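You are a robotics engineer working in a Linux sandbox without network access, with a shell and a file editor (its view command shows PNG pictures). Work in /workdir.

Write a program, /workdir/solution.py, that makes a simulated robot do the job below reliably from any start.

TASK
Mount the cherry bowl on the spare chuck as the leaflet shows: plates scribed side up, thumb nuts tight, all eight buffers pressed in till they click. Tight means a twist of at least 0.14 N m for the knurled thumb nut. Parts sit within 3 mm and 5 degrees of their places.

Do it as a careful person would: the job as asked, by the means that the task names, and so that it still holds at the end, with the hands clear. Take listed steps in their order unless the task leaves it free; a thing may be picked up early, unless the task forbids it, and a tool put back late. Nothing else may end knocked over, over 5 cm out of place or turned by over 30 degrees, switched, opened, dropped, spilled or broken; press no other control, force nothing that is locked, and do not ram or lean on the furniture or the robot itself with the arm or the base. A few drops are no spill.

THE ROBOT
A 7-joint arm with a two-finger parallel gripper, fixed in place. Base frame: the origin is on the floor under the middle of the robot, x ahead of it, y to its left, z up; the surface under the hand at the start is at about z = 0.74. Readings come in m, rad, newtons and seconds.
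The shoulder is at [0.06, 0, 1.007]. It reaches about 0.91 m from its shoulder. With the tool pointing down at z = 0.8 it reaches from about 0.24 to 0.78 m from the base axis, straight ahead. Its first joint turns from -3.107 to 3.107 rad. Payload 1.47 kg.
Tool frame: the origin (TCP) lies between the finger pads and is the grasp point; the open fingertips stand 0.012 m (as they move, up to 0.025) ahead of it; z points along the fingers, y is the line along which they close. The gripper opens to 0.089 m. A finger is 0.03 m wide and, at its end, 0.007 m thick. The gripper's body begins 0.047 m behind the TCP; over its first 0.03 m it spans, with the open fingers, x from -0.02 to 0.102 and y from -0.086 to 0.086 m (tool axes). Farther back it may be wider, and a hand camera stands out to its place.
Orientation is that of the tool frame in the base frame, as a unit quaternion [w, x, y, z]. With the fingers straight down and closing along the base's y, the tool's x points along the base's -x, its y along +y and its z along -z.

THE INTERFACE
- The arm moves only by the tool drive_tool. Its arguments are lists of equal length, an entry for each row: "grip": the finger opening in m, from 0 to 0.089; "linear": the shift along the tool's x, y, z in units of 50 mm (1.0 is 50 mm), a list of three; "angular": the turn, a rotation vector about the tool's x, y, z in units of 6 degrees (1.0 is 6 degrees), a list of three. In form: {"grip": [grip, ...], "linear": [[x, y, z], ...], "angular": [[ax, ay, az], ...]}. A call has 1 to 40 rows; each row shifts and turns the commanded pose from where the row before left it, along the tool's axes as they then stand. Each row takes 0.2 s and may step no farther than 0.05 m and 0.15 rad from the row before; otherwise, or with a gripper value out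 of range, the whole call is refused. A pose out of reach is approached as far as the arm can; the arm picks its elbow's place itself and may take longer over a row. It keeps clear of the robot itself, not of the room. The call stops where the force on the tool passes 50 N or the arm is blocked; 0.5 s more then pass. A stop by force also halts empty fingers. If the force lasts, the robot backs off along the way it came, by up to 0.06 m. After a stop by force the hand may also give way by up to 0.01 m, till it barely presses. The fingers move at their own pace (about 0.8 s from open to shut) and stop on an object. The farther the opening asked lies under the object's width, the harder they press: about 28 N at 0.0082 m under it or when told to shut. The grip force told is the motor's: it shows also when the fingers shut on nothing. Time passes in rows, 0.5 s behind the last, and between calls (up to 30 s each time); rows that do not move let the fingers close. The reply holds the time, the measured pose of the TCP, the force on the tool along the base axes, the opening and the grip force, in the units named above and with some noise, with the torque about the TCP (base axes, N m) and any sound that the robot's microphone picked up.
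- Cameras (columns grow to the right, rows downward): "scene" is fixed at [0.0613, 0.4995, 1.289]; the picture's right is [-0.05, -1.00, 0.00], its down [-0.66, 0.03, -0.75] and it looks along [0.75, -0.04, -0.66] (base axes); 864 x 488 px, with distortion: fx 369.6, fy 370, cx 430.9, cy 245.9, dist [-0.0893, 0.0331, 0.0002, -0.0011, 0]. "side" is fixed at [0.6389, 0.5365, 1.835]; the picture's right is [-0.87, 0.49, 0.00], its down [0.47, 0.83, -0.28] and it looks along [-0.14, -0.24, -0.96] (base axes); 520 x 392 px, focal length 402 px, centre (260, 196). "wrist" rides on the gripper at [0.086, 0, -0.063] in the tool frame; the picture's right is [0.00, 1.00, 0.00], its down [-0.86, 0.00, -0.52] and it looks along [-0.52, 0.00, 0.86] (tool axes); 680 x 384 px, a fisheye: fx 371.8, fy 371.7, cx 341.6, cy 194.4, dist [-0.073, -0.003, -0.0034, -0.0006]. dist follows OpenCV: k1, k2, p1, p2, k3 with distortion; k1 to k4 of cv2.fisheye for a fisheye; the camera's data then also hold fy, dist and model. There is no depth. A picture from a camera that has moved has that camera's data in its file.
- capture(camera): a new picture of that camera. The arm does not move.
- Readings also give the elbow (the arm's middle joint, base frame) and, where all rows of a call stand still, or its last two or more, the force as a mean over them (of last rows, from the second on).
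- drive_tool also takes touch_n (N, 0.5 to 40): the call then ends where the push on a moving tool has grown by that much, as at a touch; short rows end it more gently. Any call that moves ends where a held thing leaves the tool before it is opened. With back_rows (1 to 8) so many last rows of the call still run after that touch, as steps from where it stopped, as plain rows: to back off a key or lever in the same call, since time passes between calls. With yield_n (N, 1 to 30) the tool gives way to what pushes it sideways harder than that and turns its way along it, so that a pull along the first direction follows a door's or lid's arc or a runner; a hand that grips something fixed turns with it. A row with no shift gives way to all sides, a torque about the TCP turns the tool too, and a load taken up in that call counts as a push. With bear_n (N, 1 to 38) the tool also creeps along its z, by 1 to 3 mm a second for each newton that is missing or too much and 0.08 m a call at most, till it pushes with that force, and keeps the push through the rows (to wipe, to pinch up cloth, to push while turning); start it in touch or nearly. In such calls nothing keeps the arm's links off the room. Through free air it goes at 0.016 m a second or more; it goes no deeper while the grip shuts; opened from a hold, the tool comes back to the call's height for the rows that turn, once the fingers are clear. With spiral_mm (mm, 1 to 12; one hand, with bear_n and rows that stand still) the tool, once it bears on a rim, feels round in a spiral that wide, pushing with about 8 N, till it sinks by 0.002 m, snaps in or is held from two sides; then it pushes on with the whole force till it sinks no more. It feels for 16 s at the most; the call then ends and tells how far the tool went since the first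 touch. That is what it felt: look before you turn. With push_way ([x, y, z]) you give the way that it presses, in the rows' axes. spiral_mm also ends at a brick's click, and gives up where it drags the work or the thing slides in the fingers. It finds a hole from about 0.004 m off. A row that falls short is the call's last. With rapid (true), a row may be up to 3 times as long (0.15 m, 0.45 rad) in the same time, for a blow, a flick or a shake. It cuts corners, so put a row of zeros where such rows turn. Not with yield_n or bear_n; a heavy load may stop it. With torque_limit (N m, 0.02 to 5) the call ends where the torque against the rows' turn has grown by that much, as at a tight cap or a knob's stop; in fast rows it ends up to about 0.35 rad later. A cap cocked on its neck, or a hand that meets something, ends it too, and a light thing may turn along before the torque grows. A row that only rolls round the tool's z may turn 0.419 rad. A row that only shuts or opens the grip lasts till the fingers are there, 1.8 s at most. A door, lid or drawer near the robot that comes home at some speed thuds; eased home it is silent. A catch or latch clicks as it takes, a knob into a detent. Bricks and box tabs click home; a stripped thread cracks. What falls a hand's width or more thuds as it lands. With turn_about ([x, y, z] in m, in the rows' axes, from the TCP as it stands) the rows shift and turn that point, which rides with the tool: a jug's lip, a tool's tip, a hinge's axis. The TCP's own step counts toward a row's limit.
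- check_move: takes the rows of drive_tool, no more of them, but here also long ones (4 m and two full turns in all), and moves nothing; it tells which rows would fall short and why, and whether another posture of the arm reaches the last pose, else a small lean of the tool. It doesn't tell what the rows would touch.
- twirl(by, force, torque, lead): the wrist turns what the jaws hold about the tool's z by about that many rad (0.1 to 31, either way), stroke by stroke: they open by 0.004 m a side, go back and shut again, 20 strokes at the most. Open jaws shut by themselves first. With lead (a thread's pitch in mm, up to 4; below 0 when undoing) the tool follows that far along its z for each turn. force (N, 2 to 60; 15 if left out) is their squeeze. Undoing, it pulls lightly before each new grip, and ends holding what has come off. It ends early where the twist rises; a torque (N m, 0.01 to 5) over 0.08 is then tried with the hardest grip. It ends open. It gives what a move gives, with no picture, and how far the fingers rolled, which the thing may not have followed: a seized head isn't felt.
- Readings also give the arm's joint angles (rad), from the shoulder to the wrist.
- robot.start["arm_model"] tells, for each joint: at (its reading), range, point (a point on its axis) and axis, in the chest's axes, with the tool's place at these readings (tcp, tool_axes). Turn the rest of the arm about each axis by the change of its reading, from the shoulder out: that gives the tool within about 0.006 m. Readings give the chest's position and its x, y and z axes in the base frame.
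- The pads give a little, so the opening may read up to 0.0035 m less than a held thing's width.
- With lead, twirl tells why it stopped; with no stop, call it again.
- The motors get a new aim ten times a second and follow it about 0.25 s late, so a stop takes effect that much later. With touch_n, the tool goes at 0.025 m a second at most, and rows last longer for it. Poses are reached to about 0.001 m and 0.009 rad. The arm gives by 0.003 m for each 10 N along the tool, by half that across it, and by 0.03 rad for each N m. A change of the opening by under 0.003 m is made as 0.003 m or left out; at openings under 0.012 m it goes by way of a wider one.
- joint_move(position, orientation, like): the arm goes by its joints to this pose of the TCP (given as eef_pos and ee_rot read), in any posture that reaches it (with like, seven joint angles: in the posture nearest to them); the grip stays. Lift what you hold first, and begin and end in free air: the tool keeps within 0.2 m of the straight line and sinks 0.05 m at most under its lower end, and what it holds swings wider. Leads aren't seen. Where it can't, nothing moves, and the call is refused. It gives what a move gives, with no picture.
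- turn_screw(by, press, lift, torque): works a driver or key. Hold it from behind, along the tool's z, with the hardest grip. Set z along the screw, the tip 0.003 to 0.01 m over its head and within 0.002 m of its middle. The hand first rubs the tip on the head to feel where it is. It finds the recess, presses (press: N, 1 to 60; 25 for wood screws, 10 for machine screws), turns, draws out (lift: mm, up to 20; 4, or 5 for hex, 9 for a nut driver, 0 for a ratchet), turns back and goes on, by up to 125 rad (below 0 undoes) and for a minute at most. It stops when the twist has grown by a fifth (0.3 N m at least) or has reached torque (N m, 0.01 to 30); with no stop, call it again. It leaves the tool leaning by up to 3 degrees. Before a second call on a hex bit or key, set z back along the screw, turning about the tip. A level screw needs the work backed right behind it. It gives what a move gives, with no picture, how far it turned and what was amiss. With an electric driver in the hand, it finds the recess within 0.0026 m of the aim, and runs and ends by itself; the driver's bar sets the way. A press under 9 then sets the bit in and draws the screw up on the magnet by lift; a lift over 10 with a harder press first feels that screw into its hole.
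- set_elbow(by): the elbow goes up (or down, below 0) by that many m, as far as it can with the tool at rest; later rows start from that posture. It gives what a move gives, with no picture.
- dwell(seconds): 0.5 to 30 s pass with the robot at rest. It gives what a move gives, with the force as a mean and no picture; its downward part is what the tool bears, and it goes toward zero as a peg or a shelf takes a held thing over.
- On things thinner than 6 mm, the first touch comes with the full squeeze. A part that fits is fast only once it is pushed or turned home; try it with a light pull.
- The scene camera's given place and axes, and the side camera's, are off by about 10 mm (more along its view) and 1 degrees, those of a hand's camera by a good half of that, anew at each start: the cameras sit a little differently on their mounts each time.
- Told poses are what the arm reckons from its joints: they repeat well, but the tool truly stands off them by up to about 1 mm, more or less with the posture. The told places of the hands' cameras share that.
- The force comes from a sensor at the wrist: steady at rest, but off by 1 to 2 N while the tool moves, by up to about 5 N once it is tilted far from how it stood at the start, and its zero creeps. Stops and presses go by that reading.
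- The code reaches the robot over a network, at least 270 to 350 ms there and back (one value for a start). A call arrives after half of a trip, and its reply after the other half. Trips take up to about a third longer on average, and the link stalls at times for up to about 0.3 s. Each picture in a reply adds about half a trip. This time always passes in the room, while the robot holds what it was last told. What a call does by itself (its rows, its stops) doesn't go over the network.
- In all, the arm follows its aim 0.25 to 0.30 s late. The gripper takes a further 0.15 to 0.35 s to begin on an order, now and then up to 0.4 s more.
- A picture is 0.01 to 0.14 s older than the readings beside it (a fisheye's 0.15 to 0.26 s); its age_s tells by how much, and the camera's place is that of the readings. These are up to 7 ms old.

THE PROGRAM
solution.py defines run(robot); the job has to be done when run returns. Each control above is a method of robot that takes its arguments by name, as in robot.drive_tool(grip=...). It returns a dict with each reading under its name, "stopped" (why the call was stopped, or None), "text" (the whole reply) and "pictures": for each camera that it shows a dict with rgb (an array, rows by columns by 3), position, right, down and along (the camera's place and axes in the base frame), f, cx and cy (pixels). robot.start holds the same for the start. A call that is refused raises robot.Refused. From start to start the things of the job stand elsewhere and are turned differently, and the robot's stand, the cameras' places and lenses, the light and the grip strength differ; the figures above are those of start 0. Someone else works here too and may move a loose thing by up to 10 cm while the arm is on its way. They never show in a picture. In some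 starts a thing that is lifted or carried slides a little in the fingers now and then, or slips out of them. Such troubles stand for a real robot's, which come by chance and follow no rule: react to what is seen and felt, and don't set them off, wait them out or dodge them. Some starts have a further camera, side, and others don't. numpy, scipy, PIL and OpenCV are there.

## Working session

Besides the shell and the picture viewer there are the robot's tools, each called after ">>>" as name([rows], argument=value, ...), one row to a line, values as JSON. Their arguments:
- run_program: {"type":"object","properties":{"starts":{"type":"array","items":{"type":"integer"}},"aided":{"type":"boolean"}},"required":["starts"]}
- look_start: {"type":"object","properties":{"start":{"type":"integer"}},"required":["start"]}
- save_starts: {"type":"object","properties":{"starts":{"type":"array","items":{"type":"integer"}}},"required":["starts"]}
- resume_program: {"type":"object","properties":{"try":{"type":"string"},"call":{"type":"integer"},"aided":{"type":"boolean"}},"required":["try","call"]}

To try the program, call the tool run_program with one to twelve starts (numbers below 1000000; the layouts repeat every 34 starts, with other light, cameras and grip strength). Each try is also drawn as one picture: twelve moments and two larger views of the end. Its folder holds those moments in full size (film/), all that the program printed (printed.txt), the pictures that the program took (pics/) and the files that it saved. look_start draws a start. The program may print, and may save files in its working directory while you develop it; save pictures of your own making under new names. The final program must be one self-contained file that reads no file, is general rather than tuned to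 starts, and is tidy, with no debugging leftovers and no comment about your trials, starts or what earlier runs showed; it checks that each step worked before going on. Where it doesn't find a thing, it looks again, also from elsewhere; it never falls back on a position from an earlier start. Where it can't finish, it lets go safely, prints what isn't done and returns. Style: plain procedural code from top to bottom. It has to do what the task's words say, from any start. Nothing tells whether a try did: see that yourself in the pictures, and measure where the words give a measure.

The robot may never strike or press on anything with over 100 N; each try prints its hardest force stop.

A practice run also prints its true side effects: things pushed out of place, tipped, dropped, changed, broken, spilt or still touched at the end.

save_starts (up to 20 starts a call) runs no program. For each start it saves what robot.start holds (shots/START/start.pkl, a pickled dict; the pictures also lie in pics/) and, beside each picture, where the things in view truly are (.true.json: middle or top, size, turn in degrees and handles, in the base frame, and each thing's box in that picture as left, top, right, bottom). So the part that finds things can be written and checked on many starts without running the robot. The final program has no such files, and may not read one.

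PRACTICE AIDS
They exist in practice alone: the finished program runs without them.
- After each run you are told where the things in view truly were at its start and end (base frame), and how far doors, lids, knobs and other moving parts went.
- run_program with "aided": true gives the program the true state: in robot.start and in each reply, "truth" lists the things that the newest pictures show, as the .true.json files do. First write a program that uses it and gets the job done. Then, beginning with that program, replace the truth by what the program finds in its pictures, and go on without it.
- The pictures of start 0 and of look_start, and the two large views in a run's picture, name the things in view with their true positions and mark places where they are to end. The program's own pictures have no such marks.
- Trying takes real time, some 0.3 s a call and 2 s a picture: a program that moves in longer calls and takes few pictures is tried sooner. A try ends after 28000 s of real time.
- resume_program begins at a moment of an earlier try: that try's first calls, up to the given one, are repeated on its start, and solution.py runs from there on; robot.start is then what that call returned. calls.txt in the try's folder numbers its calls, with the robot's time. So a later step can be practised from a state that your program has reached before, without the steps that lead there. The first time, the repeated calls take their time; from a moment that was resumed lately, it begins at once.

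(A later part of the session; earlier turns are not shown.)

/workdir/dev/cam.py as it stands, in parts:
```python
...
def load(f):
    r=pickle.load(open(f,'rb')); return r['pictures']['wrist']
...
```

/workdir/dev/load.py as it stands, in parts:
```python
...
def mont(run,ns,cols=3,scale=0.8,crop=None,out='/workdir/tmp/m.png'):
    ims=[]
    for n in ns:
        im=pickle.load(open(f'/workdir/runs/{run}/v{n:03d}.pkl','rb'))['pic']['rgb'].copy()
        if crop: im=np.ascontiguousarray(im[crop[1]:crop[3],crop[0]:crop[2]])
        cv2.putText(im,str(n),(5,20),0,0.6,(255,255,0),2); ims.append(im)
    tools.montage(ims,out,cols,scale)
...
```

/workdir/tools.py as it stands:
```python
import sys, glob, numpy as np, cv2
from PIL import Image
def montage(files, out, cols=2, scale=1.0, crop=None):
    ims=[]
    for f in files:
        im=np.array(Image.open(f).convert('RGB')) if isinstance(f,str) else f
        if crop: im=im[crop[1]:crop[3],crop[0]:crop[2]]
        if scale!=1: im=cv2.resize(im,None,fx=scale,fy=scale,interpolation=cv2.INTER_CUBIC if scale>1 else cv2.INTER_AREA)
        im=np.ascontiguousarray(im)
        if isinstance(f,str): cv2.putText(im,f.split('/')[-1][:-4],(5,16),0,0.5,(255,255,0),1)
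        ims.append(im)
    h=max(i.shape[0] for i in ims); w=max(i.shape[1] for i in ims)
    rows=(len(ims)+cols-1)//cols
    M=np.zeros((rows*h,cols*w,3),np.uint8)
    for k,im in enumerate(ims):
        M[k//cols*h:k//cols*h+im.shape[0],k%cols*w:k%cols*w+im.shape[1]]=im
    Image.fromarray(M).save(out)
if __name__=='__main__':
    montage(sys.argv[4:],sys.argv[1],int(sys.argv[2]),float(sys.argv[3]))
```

```bash
cd /workdir && cat parts/60_survey.py parts/70_grasp.py
```

```text
# ---------------------------------------------------------------- getting to know the bench

def begin(robot):
    """Takes the arm's model and the wrist camera's told mount from the start. Returns the first view."""
    start, picture = robot.start, robot.start["pictures"]["wrist"]
    state["model"] = {key: np.array(value, float) for key, value in start["arm_model"].items()}
    state["model"]["chest"] = np.array(start["chest position"])
    axes = np.array([picture["right"], picture["down"], picture["along"]]).T
    camera = pose(picture["position"], Rotation.from_matrix(axes).as_rotvec())
    state.update(now=start, held=None, grip=OPEN, clicks=0, lost=None, things=[],
                 mount=inverse(read_pose(start)) @ camera)
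    add("column", flat(*state["model"]["point"][0][:2], BENCH))
    return make_view(picture, tool(), start["finger_gap"])


def add(kind, T):
    """Lists a thing. Lean: degrees off the vertical if it rests on the bench, else None. Sure: whether that is
    known. Range: how poor the view was that gave its pose. Slack: on its seat, but not fast yet."""
    state["things"].append({"kind": kind, "T": T, "lean": READY.get(kind), "sure": False, "range": 1.0,
                            "seat": None, "slack": False, "troubles": 0, "tried": []})
    return state["things"][-1]


def among(thing, things):
    return any(thing is other for other in things)


def forget(thing):
    state["things"] = [other for other in state["things"] if other is not thing]
    state["lost"] = thing


def every(*kinds):
    return [thing for thing in state["things"] if thing["kind"] in kinds]


def find_chuck(robot, view):
    """Sweeps the camera, high over the benches, till a second look from above confirms the chuck."""
    shoulder, ahead = state["model"]["point"][0], bearing(tool()[:3, 3])
    for turn in (None, 0, -25, 25, -50, 50, -80, 80, -110, 110):
        if turn is not None:
            side = wrap(ahead + turn * DEG)
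            view = look_at(robot, apply(flat(*shoulder[:2], BENCH, side), (0.5, 0, JAW_HEIGHT)), 0.37, side, (30, 40))
        score, T = spot_chuck(view) if view else (0, None)
        if score > 0.3:
            view = look_at(robot, T[:3, 3], 0.37, bearing(T[:3, 3]), (30, 40, 50))
            score, T = spot_chuck(view) if view else (0, None)
            if score > 0.5:
                side = bearing(T[:3, 3])
                state["bench"] = flat(*T[:2, 3], BENCH, side + wrap(yaw_of(T) - side, np.pi / 2))
                add("chuck", moved(state["bench"], JAW_HEIGHT * UP))
                return view
    raise Failed("the chuck was not found")


def leaflet_outline():
    low, rise = np.array([0, LEAFLET_HALF, 0.001]), 0.2 * np.array([np.sin(LEAFLET_LEAN), 0, np.cos(LEAFLET_LEAN)])
    other = low * [1, -1, 1]
    return np.concatenate([line(low, other, (1, 0, 0), 40), line(low, low + rise, (0, -1, 0), 15),
                           line(other, other + rise, (0, 1, 0), 15)], 1)


def find_leaflet(robot):
    """Finds the edges of the leaflet that leans behind the chuck."""
    outline, bench = leaflet_outline(), state["bench"]
    points, inward = outline[0, ::3], outline[2, ::3]
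    frames = [bench @ flat(x, y, 0, yaw) for x, y, yaw in
              grid(np.arange(0.1, 0.32, 0.005), np.arange(-0.12, 0.12, 0.006), np.arange(-12, 12.1, 2) * DEG)]
    for side in (0, 0.1, -0.1):
        view = look_at(robot, apply(bench, (0.17, side, 0)), 0.43, yaw_of(bench), (30, 40, 50))
        if view is None:
            continue
        inside, outside = (project(view, np.array([apply(T, points + d * inward) for T in frames]))
                           for d in (0.005, -0.005))
        scores = (colours(view, inside)["grey"] * colours(view, outside)["bench"]).mean(1)
        if scores.max() > 0.4:
            T = frames[scores.argmax()]
            x, _ = fit([view], lambda x, _: (placed(T @ flat(x[0], x[1], 0, x[2]), outline), None), np.zeros(3),
                       (0.005, 0.005, 0.02), "r")
            add("leaflet", T @ flat(x[0], x[1], 0, x[2]))
            return
    raise Failed("the leaflet's stand was not made out")


def look_round_chuck(robot):
    """Views of the chuck from all sides, near and far, upright and tilted, in the picture's middle and off it."""
    chuck, views = every("chuck")[0], []
    ahead = bearing(chuck["T"][:3, 3])
    for yaw, tilt, distance, aside in ((0, 45, 0.2, 0.04), (50, 0, 0.17, -0.045), (100, 30, 0.22, 0.05),
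                                       (145, 0, 0.16, -0.035), (0, 0, 0.16, -0.04), (-50, 25, 0.16, 0.045),
                                       (-100, 0, 0.22, -0.05), (-145, 15, 0.16, 0.035)):
        target = chuck["T"][:3, 3] + aside * way(ahead + (yaw + 90) * DEG)
        views.append(look_at(robot, target, distance, ahead + yaw * DEG, (tilt, tilt - 10, tilt + 10), chuck))
    return [view for view in views if view]


def calibrate(views):
    """Finds the chuck's exact pose and the camera's true mount together."""
    chuck, told = every("chuck")[0], state["mount"]
    rough = chuck["T"]
    spots = [(view, *spot_chuck(view)) for view in views]
    spots = [(view, T) for view, score, T in spots if score > 0.3 and apart(T[:3, 3], rough[:3, 3]) < 0.04]
    if len(spots) < 5:
        raise Failed("the chuck was not seen well enough")
    spread = np.array([0.01, 0.01, 0.05, 0.006, 0.006, 0.006, 0.012, 0.012, 0.012])

    def poses(x):
        return rough @ flat(x[0], x[1], 0, x[2]), told @ pose(x[3:6], x[6:])

    def errors(x):
        T, mount = poses(x)
        return np.concatenate([(project(view, T[:3, 3], mount) - project(view, spot[:3, 3])) / 3 for view, spot in spots]
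                              + [[wrap(yaw_of(spot) - yaw_of(T), np.pi / 2) / 0.04 for _, spot in spots], x / spread])

    def model(x, view):
        T, mount = poses(x)
        return placed(T, chuck_outline(view, rough)), mount

    near = least_squares(errors, np.zeros(9), x_scale=spread, loss="soft_l1").x
    x, score = fit([view for view, _ in spots], model, near, spread, "g", (10, 8, 5, 3, 2, 2))
    if score < 0.45:
        raise Failed("the camera could not be calibrated on the chuck")
    chuck["T"], state["mount"] = poses(x)


def spot_rack(view):
    """Score and pose of what looks most like the wooden rack."""
    maps, places = level_map(view, 0.018, 3 * MM)
    yaws, scores = np.arange(0, 180, 4) * DEG, []
    for yaw in yaws:
        x, y = np.abs(patch(0.12, 3 * MM, yaw))
        outside = np.maximum(x - RACK_SIZE[0], y - RACK_SIZE[1])
        scores.append(share(maps["wood"], outside < 0) - share(maps["wood"], (outside > 0) & (outside < 0.012)))
    score, T = peaks(scores, yaws, places, -9, 0.1, 1)[0]
    return score * on_bench(T[:3, 3]), moved(T, -0.018 * UP)


def on_bench(place):
    """Whether a place, or each of many, lies on the job's own bench."""
    x, y, _ = apply(inverse(state["bench"]), place).T
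    return (x > -0.3) & (x < 0.36) & (y > -0.52) & (y < 0.58)


def in_sight(view, point, hiding):
    """Whether a point is in the picture, with no finger and none of these solids before it."""
    eye = camera_pose(view)[:3, 3]
    sight = np.linspace(point, eye, 60)
    return (sample(view["free"], project(view, point + grid([-0.008, 0.008], [-0.008, 0.008], [0]))).min() > 0.99
            and distances(sight, hiding, False).min() > 0)


def note(view):
    """Brings the list of loose parts up to date with those that lie ready in a view, and returns these."""
    eye, shown = camera_pose(view)[:3, 3], []
    fixed = obstacles(*[thing for thing in loose(*COUNTS) if ready(thing)])
    for kind in COUNTS:
        for guess in guesses(view, kind) if free_seats(kind) else []:
            found = {"kind": kind, "T": guess}
            if not on_bench(middle_of(found)) or not in_sight(view, middle_of(found), fixed):
                continue
            found["T"], found["score"] = fit_resting(view, kind, guess, (4, 2.5, 2))
            if found["score"] < LEAST_SCORE[kind]:
                continue
            middle = middle_of(found)
            found["range"] = np.linalg.norm(middle - eye) ** 2 / (eye[2] - middle[2]) / found["score"]
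            same = [thing for thing in loose(kind) if apart(middle_of(thing), middle) < SIZES[kind]]
            thing = min(same, key=lambda other: apart(middle_of(other), middle)) if same else add(kind, guess)
            if ready(thing):
                if found["range"] < 1.2 * thing["range"] or apart(middle_of(thing), middle) > 0.02 * found["range"]:
                    thing.update(found)
                shown.append(thing)
    for thing in loose(*COUNTS):
        spots = project(view, middle_of(thing) + grid([-0.003, 0.003], [-0.003, 0.003], [0]))
        if not among(thing, shown) and colours(view, spots)["bench"].min() > 0:
            forget(thing)
    return shown


def loose(*kinds):
    return [thing for thing in every(*kinds) if thing["seat"] is None and thing is not state["held"]]


def ready(thing):
    return thing["lean"] == READY[thing["kind"]]


def missing():
    return [kind for kind in COUNTS if len(every(kind)) < COUNTS[kind]]


def bench_looks(turn=None):
    """Targets, distances and yaws for views that cover the bench."""
    spots = apply(state["bench"], [(-0.11, -0.3, 0), (0.13, -0.3, 0), (0.13, 0, 0), (-0.11, 0, 0), (-0.11, 0.33, 0),
                                   (0.13, 0.33, 0)])
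    return [(spot, 0.33, None if turn is None else bearing(spot) + turn) for spot in spots]


def survey(robot):
    """Looks over the whole bench for the parts and the rack, from other sides too if the rack does not show."""
    for turn in (None, 0, 1.5):
        views = [view for view in (look_at(robot, *look) for look in bench_looks(turn)) if view]
        score, T, view = max(((*spot_rack(view), view) for view in views), key=lambda spot: spot[0])
        if score > 0.5:
            add("rack", fit_resting(view, "rack", T, (6, 3, 2))[0])
        for view in views:
            note(view)
        if every("rack"):
            break
    for thing in loose(*COUNTS):
        thing["sure"] = True


def locate(robot, thing):
    """Finds a part's pose, whatever it is, from above and from three sides. Forgets it and returns False if it is not there."""
    kind, middle, slanting = thing["kind"], middle_of(thing), (0, 10, 55, 20, 45)
    looks = [(middle, 0.165 + 1.7 * SIZES[kind], bearing(middle) + turn, tilts, thing)
             for turn, tilts in ((-2, slanting), (0, slanting), (0, (30, 40, 20)), (2, slanting))]
    views = [view for view in (look_at(robot, *look) for look in looks) if view]
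    score, T, lean = pose_in(views, kind, middle, obstacles(thing)) if views else (0, None, None)
    LOG("LOCATE", kind, score, lean, T is not None and middle_of({**thing, "T": T}), T is not None and np.arccos(np.clip(T[2, 2], -1, 1)) / DEG)
    if score < 0.25:
        forget(thing)
        return False
    thing.update(T=T, lean=lean, sure=True, range=np.inf)
    return True


def inspect(robot, thing):
    """Makes sure how a part lies, by a close look from above or else from the sides. Returns whether it is there."""
    for doubt in (False, True):
        if doubt and not locate(robot, thing):
            return False
        if thing["sure"] and ready(thing):
            thing["range"] = np.inf
            view = look_at(robot, middle_of(thing), 0.19, None, (30, 40, 20, 55), thing)
            if view and among(thing, note(view)) and thing["score"] > 0.55:
                if thing["kind"] != "plate" or scribed([view], thing["T"]):
                    return True
            if not among(thing, state["things"]):
                return False
    return True


def search(robot, turn):
    """Looks where a part was last lost, round the chuck and over the bench, till no part is missing."""
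    lost, chuck, tried = state["lost"], every("chuck")[0]["T"][:3, 3], []
    looks = [(chuck - 0.05 * UP + 0.07 * way(yaw), 0.26, yaw, (0, -10, 10, 20))
             for yaw in bearing(chuck) + turn + np.arange(4) * np.pi / 2] + bench_looks(turn)
    if lost:
        spot = middle_of(lost) * [1, 1, 0] + BENCH * UP
        looks = [(spot, 0.3), (spot, 0.3, bearing(spot) + turn, (0, 15, 45))] + looks
    for look in looks:
        view = look_at(robot, *look) if missing() else None
        if view:
            note(view)
            for kind in missing():
                for place in strays(view, kind):
                    if kind in missing() and all(apart(place, other) > 0.02 for other in tried):
                        tried.append(place)
                        stray = add(kind, pose())
                        stray["T"] = pose(place - middle_of(stray))
                        locate(robot, stray)
    state["lost"] = None


# ---------------------------------------------------------------- choosing a grasp

def seat_pose(kind, k):
    """Where the k-th part of a kind belongs."""
    chuck = every("chuck")[0]["T"]
    if kind == "plate":
        return chuck @ flat(0, 0, 0, k * np.pi / 2)
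    if kind == "nut":
        return seat_pose("plate", k) @ pose(plate_holes()[0])
    if kind == "buffer":
        return seat_pose("plate", k // 2) @ pose(plate_holes()[2 + k % 2])
    return chuck @ pose((0, 0, PLATE_THICK if kind == "bowl" else BORE_FLOOR))


def free_seats(kind):
    return [k for k in range(COUNTS[kind]) if all(thing["seat"] != k for thing in every(kind))]


def pinch(place, yaw, tilt, width):
    """Tool pose at which the fingers, shut to width, reach down to place: by the middle of their ends
    when upright, by their lower corners when tilted."""
    T = hand((0, 0, 0), yaw, tilt)
    tip = apply(T, (-0.015 * np.clip(tilt / (30 * DEG), -1, 1), 0, tip_reach(width)))
    tip[2] = apply(T, (-0.015 * np.sign(tilt), 0, tip_reach(width)))[2]
    return moved(T, place - tip)


def make_grasp(T, width, lay, cost, back=UP):
    """A grasp: the tool's pose, the width held, the hand's tilt for setting the part down, and the way back."""
    return {"tool": T, "width": width, "lay": lay * DEG, "cost": cost, "back": back}


def useful_pinches(thing):
    """Grasps that take a part to its seat if it lies ready, or else turn it toward lying ready."""
    kind, T, lean = thing["kind"], thing["T"], thing["lean"]
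    width, yaws = WIDTHS[kind], np.arange(0, 360, 15) * DEG

    def low(point, height=0.0015):
        return apply(T, point) * [1, 1, 0] + (BENCH + height) * UP

    if kind == "plate":
        tilts = {0: [(0, 0)], 180: [(62, -50), (55, -57)]}.get(lean, [])
        return [make_grasp(pinch(low((0.0538, 0, 0)), yaw_of(T) + side, tilt * DEG, width), width, lay, 0)
                for side in (-np.pi / 2, np.pi / 2) for tilt, lay in tilts]
    if lean == 0 and kind != "buffer":
        place = low((0, 0, 0), {"nut": 0.003, "plug": 0.05, "bowl": 0.0485}[kind])
        return [make_grasp(pinch(place, yaw, 0, width), width, 0, 0) for yaw in yaws]
    if lean is None or kind == "bowl":
        return []
    if lean == 90:
        to_foot, start = np.arctan2(-T[1, 2], -T[0, 2]), 0.035 if kind == "plug" else 0
        return [make_grasp(pinch(low((0, 0, start + along)), to_foot, tilt * DEG, width), width,
                           tilt if kind == "buffer" else tilt - 90, cost)
                for tilt, along, cost in ((64, 0.0125, 0.05), (58, 0.0135, 0), (52, 0.0155, 0.1), (45, 0.018, 0.3))]
    place = low((0, 0, 0), 0.02 if kind == "plug" else 0.0015)
    return [make_grasp(pinch(place + 0.01 * way(yaw), yaw, -10 * DEG, width), width, 66, 0) for yaw in yaws]


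def rough_pinches(thing):
    """Grasps that do for moving a part, however it lies. The hand comes in along its fingers."""
    kind, T, found = thing["kind"], thing["T"], []
    if kind == "plate":
        face = T if T[2, 2] > 0 else T @ FLIP
        ways = [(0.0538 * way(off) + height * UP, off + side, WIDTHS[kind], 3 * abs(off) + 100 * height)
                for off in np.array([0, -12, 12]) * DEG for side in (-np.pi / 2, np.pi / 2) for height in (0.0015, 0.005)]
    elif kind == "bowl":
        face, ways = T, [(0.0485 * UP, yaw, WIDTHS[kind], 0) for yaw in np.arange(0, 360, 15) * DEG]
    else:
        face, ways, middle = pose(), [], middle_of(thing)
        for turn in np.arange(0, 360, 15) * DEG:
            yaw = np.arctan2(T[1, 2], T[0, 2]) + turn
            spread = (apply(T, outline_points(kind)) - middle) @ way(yaw + np.pi / 2)
            place = middle + (spread.max() + spread.min()) / 2 * way(yaw + np.pi / 2)
            askew = 0.8 * np.hypot(T[0, 2], T[1, 2]) * abs(np.sin(2 * turn)) + 50 * (np.ptp(spread) - WIDTHS[kind])
            ways += [(place + aside * way(yaw) - depth * UP, yaw, np.ptp(spread), askew + 50 * abs(aside) - 100 * depth)
                     for aside, depth in ((0, 0.007), (0, 0.004), (-0.01, 0.007), (0.01, 0.007))]
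    for place, yaw, width, cost in ways:
        place[2] = place[2] if kind in ("plate", "bowl") else max(place[2], BENCH + 0.0015)
        for tilt in (0, -20, 15, 30, 45, 56, 64) if width < 0.065 else ():
            goal = face @ pinch(place, yaw, tilt * DEG, width)
            found.append(make_grasp(goal, width, tilt, cost + abs(tilt) * DEG + 1 - abs(goal[2, 2]), -goal[:3, 2]))
    return found


def way_out(thing):
    """The shift that draws a part out from under the chuck's jaws and plates; none if it is not under them."""
    points = apply(thing["T"], outline_points(thing["kind"])) - every("chuck")[0]["T"][:3, 3]
    depth = PLATE_OUTER + 0.01 - np.hypot(*points[points[:, 2] < -0.01, :2].T).min(initial=1)
    return way(np.arctan2(*points.mean(0)[1::-1])) * np.clip(depth, 0, 0.05) + 0.004 * UP * (depth > 0)


def feasible(thing, options):
    """Those of the grasps that are in reach and clear, each with its opening, best first."""
    found, out, solid_list = [], way_out(thing), obstacles(thing)
    for millimetres in {round(option["width"] / 0.002) * 2 for option in options}:
        group = [option for option in options if round(option["width"] / 0.002) * 2 == millimetres]
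        paths = [[moved(option["tool"], shift) for shift in (0 * UP, out, 0.02 * option["back"], 0.045 * option["back"])]
                 for option in group]
        for spare, extra in ((14, 0), (7, 0.8)):
            opening = (millimetres + spare) * MM
            costs = rate(paths, hand_points(opening, False), 0.001, solid_list)
            found += [{**option, "opening": opening, "cost": option["cost"] + cost + extra}
                      for option, cost in zip(group, costs) if cost < np.inf]
    return sorted(found, key=lambda option: option["cost"])


def seating(thing, in_hand, opening):
    """The best free seat for a part held like this: its number and the part's pose there; None if there is none."""
    kind = thing["kind"]
    short = 0.0046 if kind == "buffer" else 0.0005
    spins = [0] if kind == "plate" else np.arange(0, 360, 15) * DEG
    options = [(k, seat_pose(kind, k) @ flat(0, 0, 0, spin)) for k in free_seats(kind) for spin in spins]
    paths = [[moved(T @ inverse(in_hand), rise * UP) for rise in (short, 0.015, 0.03)] for _, T in options]
    costs = rate(paths, hand_points(opening, False), 0.0003, obstacles(thing))
    costs += [2 * apart(middle_of({**thing, "T": T}), middle_of(thing)) for _, T in options]
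    return options[costs.argmin()] if costs.min() < np.inf else None


def useful_grasp(thing):
    """The best of the useful grasps that can be carried out, or None."""
    for grasp in feasible(thing, useful_pinches(thing))[:4]:
        if not ready(thing) or seating(thing, inverse(grasp["tool"]) @ thing["T"], grasp["opening"]):
            return grasp
    return None


def resting_pose(thing):
    """The tool's pose that lays the held part on a free piece of the bench near by, if possible so that it
    can be given a useful grasp there. None if there is no room."""
    kind, grasp, others = thing["kind"], thing["grasp"], obstacles(thing)
    size, chuck = {"plate": 0.06, "bowl": 0.064, "plug": 0.035}.get(kind, 0.015), every("chuck")[0]["T"][:3, 3]
    spots = apply(state["bench"], grid(np.arange(-0.18, 0.17, 0.03), np.arange(-0.39, 0.43, 0.03), [0]))
    reach = np.linalg.norm((spots - state["model"]["point"][0])[:, :2], axis=1)
    room = distances(spots, others) - size
    good = (room > 0.008) & (reach > 0.3) & (reach < 0.66) & (np.linalg.norm((spots - chuck)[:, :2], axis=1) > 0.135 + size)
    costs = 3 * np.linalg.norm(spots - middle_of(thing), axis=1) + 4 * np.abs(reach - 0.5) - 15 * np.minimum(room, 0.06)
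    order, fallback = [k for k in np.argsort(costs) if good[k]], None
    laid = lifted(hand((0, 0, 0), 0, grasp["lay"]), 0, hand_points(grasp["width"]))
    laid = moved(laid, -apply(laid @ thing["in_hand"], outline_points(kind)).mean(0) * [1, 1, 0])
    lean = 90 * round(np.arccos(np.clip((laid @ thing["in_hand"])[2, 2], -1, 1)) / (90 * DEG))
    for batch in (order[:8], order[8:40:2], order[40::4]):
        options = [(costs[k], flat(*spots[k, :2], 0, yaw) @ laid) for k in batch for yaw in np.arange(0, 360, 20) * DEG]
        if not options:
            continue
        paths = [[moved(T, 0.001 * UP), T @ pose((0, 0, -0.06))] for _, T in options]
        totals = [cost for cost, _ in options] + rate(paths, hand_points(grasp["opening"], False), 0.004, others)
        for k in np.argsort(totals)[:(totals < np.inf).sum()][:60]:
            goal = options[k][1]
            fallback = goal if fallback is None else fallback
            next_grasp = useful_grasp({**thing, "T": goal @ thing["in_hand"], "lean": lean})
            if next_grasp and next_grasp["cost"] < 1:
                return goal
    return fallback
```

```bash
cd /workdir && cat build.sh dev/hooks.py dev/full.py dev/load.py dev/t9.py S LL; ls runs | tail -30; nproc
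```

```text
#!/bin/bash
# build.sh [experiment]: joins the parts into solution.py; without an experiment the log lines are left out
cd /workdir
if [ -n "$1" ]; then cat parts/*.py dev/hooks.py $1 > solution.py; else cat parts/*.py | grep -v -E '^ *(LOG|CHECK)\(' | sed -e 's/except Setback as setback:/except Setback:/' > solution.py; fi
python3 -c "import ast;ast.parse(open('solution.py').read())"

import pickle as _pk, time as _time, traceback as _tb, os as _os
_log = {"n": 0, "calls": 0}
_snap0, _drive0 = snap, drive
class Counted:
    def __init__(self, robot):
        self._r = robot; self.start = robot.start; self.Refused = robot.Refused
    def __getattr__(self, name):
        f = getattr(self._r, name)
        def call(**k):
            try:
                r = f(**k)
            except self.Refused as e:
                LOG("NOTE refused", name, str(e)[:150]); raise
            _log["calls"] += 1
            if name not in ("capture",):
                extra = [l[:200] for l in r["text"].split("\n") if not l.startswith(("stops so far", "time", "eef", "ee_", "contact", "moment", "finger_gap", "gripper", "joint", "elbow", "chest", "mean force"))]
                o = {a: (np.round(b, 3).tolist() if not isinstance(b, bool) else b) for a, b in k.items() if a not in ("grip", "linear", "angular")}
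                LOG("  ", name[:5], len(k.get("grip", [])), o or "", r.get("eef_pos"), "F", r.get("contact_force"), "M", r.get("moment"), "gap", r.get("finger_gap"), r.get("gripper_force"), "q", np.round(r.get("joint angles", 0), 1).tolist(), extra or "")
            return r
        return call
def snap(robot):
    r = robot.capture(camera="wrist"); w = r["pictures"]["wrist"]
    _log["n"] += 1
    _pk.dump(dict(pic=w, tool=tool(), gap=state["now"]["finger_gap"], truth=r.get("truth"), mount=state["mount"], state=_plain()), open("v%03d.pkl" % _log["n"], "wb"))
    LOG("snap", _log["n"])
    return make_view(w, tool(), state["now"]["finger_gap"])
def _plain():
    s = dict(state); s["now"] = {k: v for k, v in state["now"].items() if k != "pictures"}
    return s
def LOG(*a):
    with open("log.txt", "a") as f:
        print("%.0f #%d" % (state["now"]["time"], _log["calls"]), *[np.round(x, 4).tolist() if isinstance(x, (np.ndarray, float, np.floating)) else x for x in a], file=f)
def CHECK(name=""):
    _pk.dump(dict(state=_plain(), log=dict(_log)), open("c%04d.pkl" % _log["calls"], "wb")); LOG("CHECKPOINT", name)
def RESUME(robot, path):
    d = _pk.load(open(path, "rb")); state.update(clicks=0); state.update(d["state"]); _log.update(d["log"])
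    if "eef_pos" in robot.start: state["now"] = robot.start
_run0, _know0 = run, get_to_know
def get_to_know(robot):
    if robot.start["time"] > 0:
        RESUME(robot, open("/workdir/dev/resume.txt").read().strip())
        for t in state["things"]: t.setdefault("slack", False)
    else:
        _know0(robot)
def run(robot):
    _run0(Counted(robot))
import pickle, glob, json, numpy as np, sys
sys.path.insert(0,'/workdir')
import tools
np.set_printoptions(precision=4,suppress=True,linewidth=200)
exec(''.join(open(f).read() for f in sorted(glob.glob('/workdir/parts/*.py'))))
def LOG(*a): pass
def told_camera(w):
    C=np.eye(4); C[:3,:3]=Rotation.from_matrix(np.array([w['right'],w['down'],w['along']]).T).as_matrix(); C[:3,3]=w['position']; return C
def read_pose(r):
    q=r['ee_rot']; return pose(r['eef_pos'],Rotation.from_quat(list(q[1:])+[q[0]]).as_rotvec())
def init(i):
    s=pickle.load(open(f'/workdir/shots/{i%34}/start.pkl','rb'))
    state.clear()
    state['model']={k:np.array(v,float) for k,v in s['arm_model'].items()}; state['model']['chest']=np.array(s['chest position'])
    state['mount']=inverse(read_pose(s))@told_camera(s['pictures']['wrist'])
    state['now']=s; state['things']=[]; state['held']=None; state['grip']=OPEN
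    return s
def truth(i):
    T={}
    for c in ('scene','wrist','side'):
        for t in json.load(open(f'/workdir/shots/{i%34}/pics/000_{c}.true.json'))['things']:
            T[(t['name'],tuple(t['centre']))]=t
    return list(T.values())
def lv(run,n,keep=False):
    d=pickle.load(open(f'/workdir/runs/{run}/v{n:03d}.pkl','rb'))
    if not keep: state['mount']=d['mount']
    v=make_view(d['pic'],d['tool'],d['gap']); v['d']=d; return v
def mont(run,ns,cols=3,scale=0.8,crop=None,out='/workdir/tmp/m.png'):
    ims=[]
    for n in ns:
        im=pickle.load(open(f'/workdir/runs/{run}/v{n:03d}.pkl','rb'))['pic']['rgb'].copy()
        if crop: im=np.ascontiguousarray(im[crop[1]:crop[3],crop[0]:crop[2]])
        cv2.putText(im,str(n),(5,20),0,0.6,(255,255,0),2); ims.append(im)
    tools.montage(ims,out,cols,scale)
def true_T(t):
    k=t['name'].split()[-1]; c=t['centre']; y=t['yaw']*DEG
    if k=='plate': return flat(c[0],c[1],BENCH,y)@pose((-0.0522,0,0))
    if k=='buffer': return lying(np.array(c)+0.0045*way(y),y)
    return flat(c[0],c[1],BENCH,0)
def ck(run,n=-1):
    d=pickle.load(open(sorted(glob.glob(f'/workdir/runs/{run}/c*.pkl'))[n],'rb')); state.clear(); state.update(d['state'])
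def sv(run,n):
    d=pickle.load(open(f'/workdir/runs/{run}/v{n:03d}.pkl','rb')); state.clear(); state.update(d['state']); return lv(run,n)
def draw(v,P,s=3,col=(255,0,0),im=None):
    if im is None: im=cv2.resize(v['rgb'],None,fx=s,fy=s,interpolation=cv2.INTER_CUBIC)
    for u in project(v,np.asarray(P)): cv2.circle(im,(int((u[0]+0.5)*s*4),int((u[1]+0.5)*s*4)),4,col,-1,shift=2)
    return im
def around(v,im,P,half,s=3):
    u=(project(v,np.asarray(P))+0.5)*s
    return cv2.getRectSubPix(im,(2*half*s,2*half*s),(float(u[0]),float(u[1])))
_sv=sv
def sv(run,n):
    v=_sv(run,n)
    for t in state['things']:
        t.setdefault('lean',READY.get(t['kind'])); t.setdefault('sure',True); t.setdefault('tried',[])
    return v
exec(open('/workdir/dev/load.py').read())
import time
CH=pickle.load(open('dev/chucks.pkl','rb'))
CH[19]=flat(0.5042,0.1124,BENCH); CH[27]=flat(0.5544,-0.0383,BENCH)
def world(i):
    init(i); B=CH[i].copy(); B[2,3]=BENCH; state['bench']=B
    add('column',flat(0.06,0,BENCH)); add('chuck',moved(B,JAW_HEIGHT*UP)); add('leaflet',B@flat(0.19,0,0)); add('rack',B@flat(0.08,-0.234,0))
    for t in truth(i): add(t['name'].split()[-1],true_T(t))
def job(i):
    world(i); out=[]; t0=time.time(); n=[0,0,0]
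    for th in loose(*COUNTS):
        if useful_grasp(th): n[0]+=1; continue
        gs=feasible(th,rough_pinches(th)); m=middle_of(th); b=apply(inverse(state['bench']),m)
        if gs:
            n[1]+=1
            th.update(in_hand=inverse(gs[0]['tool'])@th['T'],grasp=gs[0]); state['held']=th
            if resting_pose(th) is None: out.append('NOPLACE '+th['kind'])
            state['held']=None
            if gs[0]['cost']>2.0: out.append('(%s %.1f)'%(th['kind'],gs[0]['cost']))
            continue
        n[2]+=1; out.append('%s r%.2f b(%.2f,%.2f)'%(th['kind'],apart(m,(0.06,0)),b[0],b[1]))
    return '%d %s %.0fs %s'%(i,n,time.time()-t0,' | '.join(out))
if __name__=='__main__':
    from multiprocessing import Pool
    for r in Pool(2).imap(job,[i for i in range(34) if i in CH]): print(r,flush=True)
#!/usr/bin/env python3
import sys,glob,re,os
pats=sys.argv[1:] or [sorted(glob.glob('/workdir/runs/*'))[-1].split('/')[-1][:3]]
ds=[d for d in sorted(glob.glob('/workdir/runs/*')) if any((p.split('-')[0]<=os.path.basename(d)[:3]<=p.split('-')[-1]) for p in pats)]
for d in ds:
    if not os.path.exists(d+'/log.txt'): print(d,'no log'); continue
    L=open(d+'/log.txt').read().split('\n'); out=[]; n={'direct':0,'aside':0,'spiral':0}; sn=0
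    for l in L:
        w=l.split()
        if len(w)<3: continue
        h=w[1]; nums=[float(x) for x in re.findall(r'-?\d+\.?\d*(?:e-\d+)?',' '.join(w[3:]))] if w[2] in('grip','seated','hover') else []
        if w[2]=='snap': sn=w[3]
        if w[2]=='PART': n[w[-1]]=n.get(w[-1],0)+1
        if w[2]=='spiral': n['spiral']+=1
        if w[2]=='counts':
            if re.findall(r'\d+',' '.join(w[3:]))!=['4','4','8','1','1']: out.append(' '.join(w[2:]))
        if w[2] in('SETBACK','NO','NOTE'): out.append(h+' v%s '%sn+' '.join(w[3 if w[2]!='NO' else 2:])[:90])
        if w[2]=='grip' and nums[-1]>0.35 and (max(map(abs,nums[:3]))>2.5 or max(map(abs,nums[3:6]))>3): out.append(h+' v%s grip %s %s'%(sn,w[3],[round(x,1) for x in nums]))
        if w[2]=='seated' and (nums[-1]<0.4 or max(map(abs,nums[:3]))>3): out.append(h+' v%s seated %s %s'%(sn,w[3],[round(x,1) for x in nums]))
        if 'heard' in l and 'snap' not in l.split('heard')[1][:12]: out.append(h+' '+l[l.index('heard'):][:40])
        if 'passed its limit' in l or 'blocked' in l or 'out of reach' in l: out.append(h+' v%s '%sn+l[l.index("['") if "['" in l else l.index('["') if '["' in l else 0:][:90]) if w[2]!='SETBACK' else 0
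        if 'Error' in l or 'Failed' in l and 'raise' not in l: out.append(l[:150])
    last=[l for l in L if re.match(r'\d+ #',l)][-1].split()
    print(os.path.basename(d),last[0],last[1],n,open(d+'/printed.txt').read().strip().split('\n')[-1][:80] if os.path.exists(d+'/printed.txt') else '')
    m=int(os.environ.get('N',8))
    for o in out[:m]: print('     ',o)
    if len(out)>m: print('      ... %d more'%(len(out)-m))
#!/bin/bash
# LL run from to
d=$(ls -d /workdir/runs/$1* | head -1)
sed -e 's/; the commanded pose[^]]*//' -e 's/ M \[[^]]*\]//' -e 's/: the force on the tool changed by as much as was asked/ TOUCH/' -e "s/, 'push_way': \[[^]]*\]//" -e 's/  */ /g' $d/log.txt | { [ -n "$Q" ] && cat || sed -e 's/ q \[[^]]*\]//'; } | awk -v a=$2 -v b=$3 '{split($2,n,"#"); if (n[2]>=a && n[2]<=b) print}' | grep -v CHECKP | cut -c1-${W:-200}
022_start1
023_start3
023_start5
023_start6
024_start34
024_start38
024_start42
024_start48
024_start49
024_start52
024_start53
024_start6
024_start63
024_start64
024_start66
024_start67
026_start64
027_start34
027_start35
027_start36
027_start41
027_start43
027_start44
027_start45
027_start46
027_start47
027_start50
027_start51
027_start54
028_start50
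2
```

```bash
cd /workdir && cat dev/e9.py; ./S 027 | head -90; ./S 028; cat > dev/t11.py <<'E'
exec(open('/workdir/dev/load.py').read())
mont('027_start54',[12,14,15,16,18,49],3,0.8)
E
python3 dev/t11.py
```

```text
def run(robot):
    robot = Counted(robot)
    RESUME(robot, "/workdir/runs/027_start50/c0234.pkl")
    def show(t): print(t, np.round(state["now"]["joint angles"], 2).tolist(), state["now"]["eef_pos"], state["now"]["elbow"], state["now"]["stopped"])
    show("at")
    raise_elbow(robot); show("raise")
    q = np.array([[bearing(tool()[:3, 3]), 0, 0, 1.9, 0, 1.2, 0]])
    q[0, 6] = postures([tool()])[0][0][6]
    travel(robot, arm_frames(q)[2][0]); show("home")
    state["now"] = robot.set_elbow(by=0.2); show("elbow")
    now = state["now"]
    q = np.linspace(now["joint angles"], postures([tool()])[0][0], 15); P = arm_frames(q)[2]
    print("swing", np.ptp(P[:, :3, 3], axis=0).round(3))
    raise_elbow(robot); show("raise")
    print([l for l in open("log.txt") if "refused" in l])
027_start34 2234 #597 {'direct': 21, 'aside': 10, 'spiral': 4} The bowl is mounted.
      #110 v34 grip plate [0.1, -0.1, 5.5, -0.3, 0.1, 4.9, 0.7]
      #430 v94 the buffer is not on its seat
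      #555 v118 the plug would not go in
027_start35 2106 #532 {'direct': 20, 'aside': 8, 'spiral': 0} The bowl is mounted.
      #216 v56 the fingers met something on their way to the buffer
      #231 v62 the fingers met something on their way to the buffer
      #324 v80 the buffer is not where it was
027_start36 2348 #616 {'direct': 21, 'aside': 11, 'spiral': 1} The bowl is mounted.
      #91 v29 the plate slipped out of the fingers
      #274 v70 the buffer slipped out of the fingers
      #308 v79 the buffer slipped out of the fingers
      #489 v114 the buffer slipped out of the fingers
027_start41 1946 #504 {'direct': 18, 'aside': 8, 'spiral': 0} The bowl is mounted.
      #41 v18 the nut is not where it was
027_start43 2040 #531 {'direct': 18, 'aside': 10, 'spiral': 1} The bowl is mounted.
027_start44 2141 #563 {'direct': 18, 'aside': 9, 'spiral': 0} The bowl is mounted.
      #460 v111 the buffer did not come free
027_start45 2090 #548 {'direct': 20, 'aside': 9, 'spiral': 0} The bowl is mounted.
      #40 v18 the nut is not where it was
      #186 v52 the nut is not where it was
      #376 v95 the buffer slipped out of the fingers
027_start46 2159 #570 {'direct': 21, 'aside': 5, 'spiral': 4} The bowl is mounted.
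      #131 v43 the plate slipped out of the fingers
      #203 v62 the plate slipped out of the fingers
      #432 v109 the buffer slipped out of the fingers
027_start47 2263 #620 {'direct': 19, 'aside': 10, 'spiral': 0} The bowl is mounted.
      #178 v65 the plate is not where it was
027_start50 2025 #554 {'direct': 18, 'aside': 9, 'spiral': 0} The bowl is mounted.
      #235 v58 ['out of reach, approached as far as the arm can: row 6 (row 6: joint 1 at its end (1 is a
      #235 v58 look the arm did not get to its goal (out of reach)
      #236 v58 ['out of reach, approached as far as the arm can: row 1 (row 1: joint 1 at its end (1 is a
      #237 v58 ['out of reach, approached as far as the arm can: row 2 (row 2: joint 1 at its end (1 is a
      #237 v58 look the arm did not get to its goal (out of reach)
      #238 v58 ['out of reach, approached as far as the arm can: row 1 (row 1: joint 1 at its end (1 is a
      #239 v58 ['out of reach, approached as far as the arm can: row 2 (row 2: joint 1 at its end (1 is a
      #239 v58 look the arm did not get to its goal (out of reach)
      ... 63 more
027_start51 2050 #557 {'direct': 18, 'aside': 11, 'spiral': 1} The bowl is mounted.
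027_start54 561 #206 {'direct': 3, 'aside': 31, 'spiral': 0} Not done: bowl, 1 of 1.
      #40 v18 the buffer is not where it was
      #55 v24 the buffer is not where it was
      #78 v29 grip plate [-1.7, 0.2, 4.8, -0.7, 0.4, -2.0, 0.7]
      #120 v39 NO WAY buffer
      #134 v42 NO WAY None
      #157 v49 NO WAY None
      #159 v50 NO WAY None
      #161 v51 NO WAY None
      ... 23 more
028_start50 1216 #237 {'direct': 0, 'aside': 0, 'spiral': 0} []
      #237 v0 ['out of reach, approached as far as the arm can: row 1']
```

View /workdir/tmp/m.png

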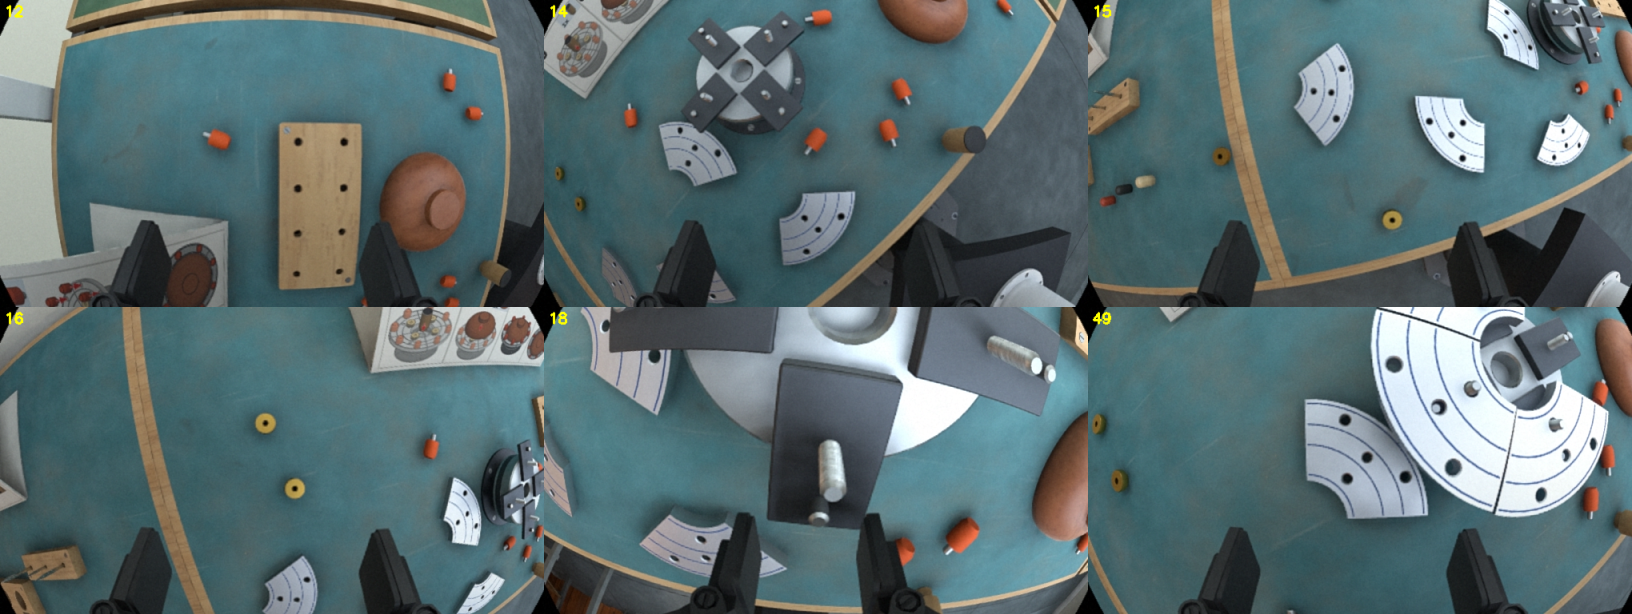

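```bash
cd /workdir && Q=1 W=260 ./LL 027_start35 208 250; cat > dev/t11.py <<'E'
exec(open('/workdir/dev/load.py').read())
ims=[]
for r,n in (('027_start35',55),('027_start35',56),('027_start35',62),('027_start44',110),('027_start44',111),('027_start34',94)):
    ims.append(pickle.load(open(f'/workdir/runs/{r}/v{n:03d}.pkl','rb'))['pic']['rgb'])
tools.montage(ims,'/workdir/tmp/m.png',3,0.8)
E
python3 dev/t11.py
```

```text
1170 #208 drive 8 {'bear_n': 15} [0.4767, 0.0824, 0.8643] F [-5.3, -1.0, 15.9] gap 0.0 21.9 q [-0.1, 0.0, 0.3, 2.4, -0.0, 0.8, -0.8] 
1173 #208 press 15 [0.6908, 1.1001, -0.1586] 0
1173 #209 drive 8 {'bear_n': 26} [0.4765, 0.0824, 0.8632] F [-12.0, -2.1, 25.4] gap 0.0 21.8 q [-0.1, 0.0, 0.3, 2.4, -0.0, 0.8, -0.8] ['heard: snap']
1175 #209 press 26 [0.4908, 1.1001, -1.2586] 1
1175 #210 drive 4 [0.4759, 0.0823, 0.8959] F [0.3, 0.0, 0.1] gap 0.0 23.3 q [-0.1, -0.1, 0.3, 2.3, 0.0, 0.9, -0.9] 
1177 #211 snap 54
1177 #211 seated buffer [-0.3183, -0.2915, -0.7195] [-0.0, 0.0, -0.0] 0.9143
1177 #211 route 12 0.24
1177 #212 drive 16 [0.6431, -0.0501, 0.8466] F [0.4, 0.0, 0.0] gap 0.0888 0.1 q [-0.5, 0.5, 0.3, 1.8, 0.5, 0.9, -1.9] 
1183 #213 snap 55
1183 #213 PART buffer [0.6589, -0.0189, 0.749] 90 direct
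1183 #213 route 14 0.28
1183 #214 drive 18 [0.6632, -0.032, 0.8104] F [0.3, 0.1, 0.3] gap 0.032 0.0 q [-0.5, 1.1, 0.4, 0.9, 0.3, 1.6, -2.2] 
1191 #215 snap 56
1191 #215 hover buffer 0.8025 0.7708
1191 #216 drive 4 {'touch_n': 4} [0.6648, -0.032, 0.777] F [0.3, 0.1, 0.3] gap 0.032 0.1 q [-0.4, 1.2, 0.4, 0.9, 0.3, 1.6, -2.2] ["stopped in row 3 TOUCH]
1194 #216 SETBACK the fingers met something on their way to the buffer
1194 #217 drive 4 [0.6715, -0.0522, 0.8082] F [0.3, 0.2, 0.4] gap 0.032 0.2 q [-0.4, 1.2, 0.4, 0.7, 0.3, 1.7, -2.2] 
1196 #217 route 19 0.38
1196 #218 drive 21 [0.6739, -0.0484, 0.8558] F [0.3, 0.3, 0.5] gap 0.0888 0.0 q [-0.1, 0.8, -0.1, 1.2, 0.3, 1.4, 0.0] 
1202 #219 drive 20 [0.66, -0.0358, 0.8478] F [0.5, -0.2, 0.3] gap 0.0888 0.1 q [0.4, 0.6, -0.6, 1.6, 0.4, 1.0, 1.7] 
1207 #220 snap 57
1207 #220 route 9 0.18
1207 #221 drive 21 [0.6758, -0.0127, 0.8477] F [0.3, -0.1, 0.3] gap 0.0888 0.0 q [0.1, 0.6, -0.2, 1.5, 0.1, 1.0, -0.1] 
1212 #222 snap 58
1212 #222 route 11 0.22
1212 #223 drive 15 [0.6398, -0.0108, 0.8466] F [0.4, -0.1, 0.1] gap 0.0888 0.2 q [0.2, 0.3, -0.2, 2.1, 0.1, 0.3, -0.1] 
1217 #224 snap 59
1217 #224 route 10 0.2
1217 #225 drive 23 [0.6539, -0.0239, 0.8488] F [0.3, 0.0, 0.2] gap 0.0888 0.0 q [-0.3, 0.6, 0.2, 1.5, 0.0, 1.1, -2.1] 
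1224 #226 snap 60
1224 #226 poses buffer [(0, 0.322), (90, 0.598), (180, 0.304)] 0.61 False
1224 #226 LOCATE buffer 0.5984 90 [0.6586, -0.0182, 0.749] 90.0
1224 #226 route 5 0.1
1224 #227 drive 9 [0.6521, -0.0538, 0.847] F [0.3, 0.0, 0.1] gap 0.0888 0.1 q [-0.5, 0.7, 0.3, 1.5, 0.4, 1.1, -2.0] 
1230 #228 snap 61
1230 #228 PART buffer [0.6589, -0.0185, 0.749] 90 direct
1230 #228 route 11 0.22
1230 #229 drive 15 [0.6631, -0.0319, 0.8096] F [0.2, 0.1, 0.2] gap 0.0316 0.0 q [-0.5, 1.1, 0.4, 0.9, 0.3, 1.6, -2.2] 
1237 #230 snap 62
1237 #230 hover buffer 0.4355 0.7292
1237 #231 drive 3 {'touch_n': 4} [0.6645, -0.0324, 0.774] F [0.3, 0.2, 0.2] gap 0.0316 0.0 q [-0.5, 1.2, 0.4, 0.9, 0.3, 1.6, -2.2] ["stopped in row 2 TOUCH]
1240 #231 SETBACK the fingers met something on their way to the buffer
1240 #232 drive 4 [0.6721, -0.0521, 0.8056] F [0.4, 0.2, 0.3] gap 0.0316 0.0 q [-0.5, 1.2, 0.4, 0.7, 0.3, 1.7, -2.2] 
1242 #232 route 22 0.44
1242 #233 drive 26 [0.4057, -0.319, 0.8464] F [0.4, 0.1, 0.3] gap 0.0888 0.0 q [-1.1, 0.3, 0.1, 2.0, 0.5, 1.1, -2.3] 
1248 #234 snap 63
1248 #234 PART buffer [0.4293, -0.2917, 0.749] 90 direct
1248 #234 route 21 0.42
1248 #235 drive 23 [0.3534, -0.2726, 0.8656] F [0.5, 0.5, 0.3] gap 0.032 0.0 q [-0.5, 0.2, -0.1, 2.1, -0.4, 1.3, 0.3] 
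1256 #236 drive 22 [0.4346, -0.2769, 0.8077] F [0.5, 0.4, 0.2] gap 0.032 0.1 q [-0.1, 0.4, -0.2, 2.2, -1.1, 1.1, 2.5] 
1261 #237 snap 64
1261 #237 hover buffer 1.4716 0.7917
1261 #238 drive 4 {'touch_n': 4} [0.4352, -0.2756, 0.7678] F [0.6, 0.3, 0.2] gap 0.032 0.0 q [-0.1, 0.5, -0.2, 2.2, -1.2, 1.1, 2.6] 
1265 #239 drive 1 [0.4352, -0.2755, 0.7678] F [0.4, 0.3, 0.4] gap 0.018 28.0 q [-0.1, 0.6, -0.2, 2.2, -1.1, 1.1, 2.6] 
1266 #240 drive 2 [0.4352, -0.2755, 0.7679] F [0.5, 0.3, 0.4] gap 0.018 28.3 q [-0.1, 0.6, -0.2, 2.2, -1.1, 1.1, 2.6] 
1268 #241 drive 6 {'touch_n': 20} [0.4355, -0.2751, 0.7878] F [0.3, 0.2, 0.0] gap 0.018 27.3 q [-0.1, 0.5, -0.2, 2.2, -1.1, 1.1, 2.6] 
1270 #241 route 33 1.7543
1270 #242 drive 39 [0.4661, -0.0719, 0.863] F [0.2, -0.1, 0.0] gap 0.018 27.7 q [-0.4, -0.0, -0.0, 2.5, 0.8, 0.8, 1.1] 
1281 #243 drive 4 [0.4674, -0.0717, 0.8611] F [0.2, -0.1, 0.2] gap 0.018 28.4 q [-0.4, -0.0, -0.0, 2.5, 0.8, 0.8, 1.1] 
1283 #244 drive 9 {'touch_n': 4} [0.4672, -0.0722, 0.8466] F [0.2, -0.3, 0.9] gap 0.018 27.6 q [-0.4, 0.0, -0.0, 2.5, 0.8, 0.8, 1.0] ["stopped in row 7 TOUCH]
1285 #244 touch [-0.2118, -0.3226, 1.7977]
1285 #245 drive 8 {'bear_n': 5, 'yield_n': 1.5} [0.4674, -0.0721, 0.8464] F [0.2, -0.1, 4.1] gap 0.018 27.6 q [-0.4, 0.0, -0.0, 2.5, 0.9, 0.8, 1.0] 
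1287 #245 bear [-0.0118, -0.2226, 1.5977]
1287 #246 drive 1 [0.4673, -0.0721, 0.8465] F [0.4, -0.1, 0.3] gap 0.0316 0.0 q [-0.4, 0.0, -0.0, 2.5, 0.9, 0.8, 1.0] 
1290 #247 drive 6 [0.4669, -0.0722, 0.889] F [0.5, -0.1, 0.0] gap 0.0316 0.1 q [-0.4, -0.1, -0.0, 2.4, 0.8, 0.9, 1.1] 
1292 #248 snap 65
1292 #248 seated buffer [0.9965, 0.935, 0.203] [-0.0435, 2.6386, 0.0] 1.0
1292 #248 route 7 0.14
1292 #249 drive 17 [0.4764, -0.056, 0.8808] F [0.3, 0.0, 0.1] gap 0.0 22.1 q [-0.3, -0.0, 0.2, 2.4, 0.0, 0.8, 1.2] 
1298 #250 drive 9 {'touch_n': 3} [0.4767, -0.055, 0.8645] F [0.2, 0.1, 0.6] gap 0.0 22.6 q [-0.3, -0.0, 0.2, 2.4, 0.0, 0.8, 1.2] ["stopped in row 8 TOUCH]
1300 #250 top [-0.0268, 0.4324, 0.0414]
```

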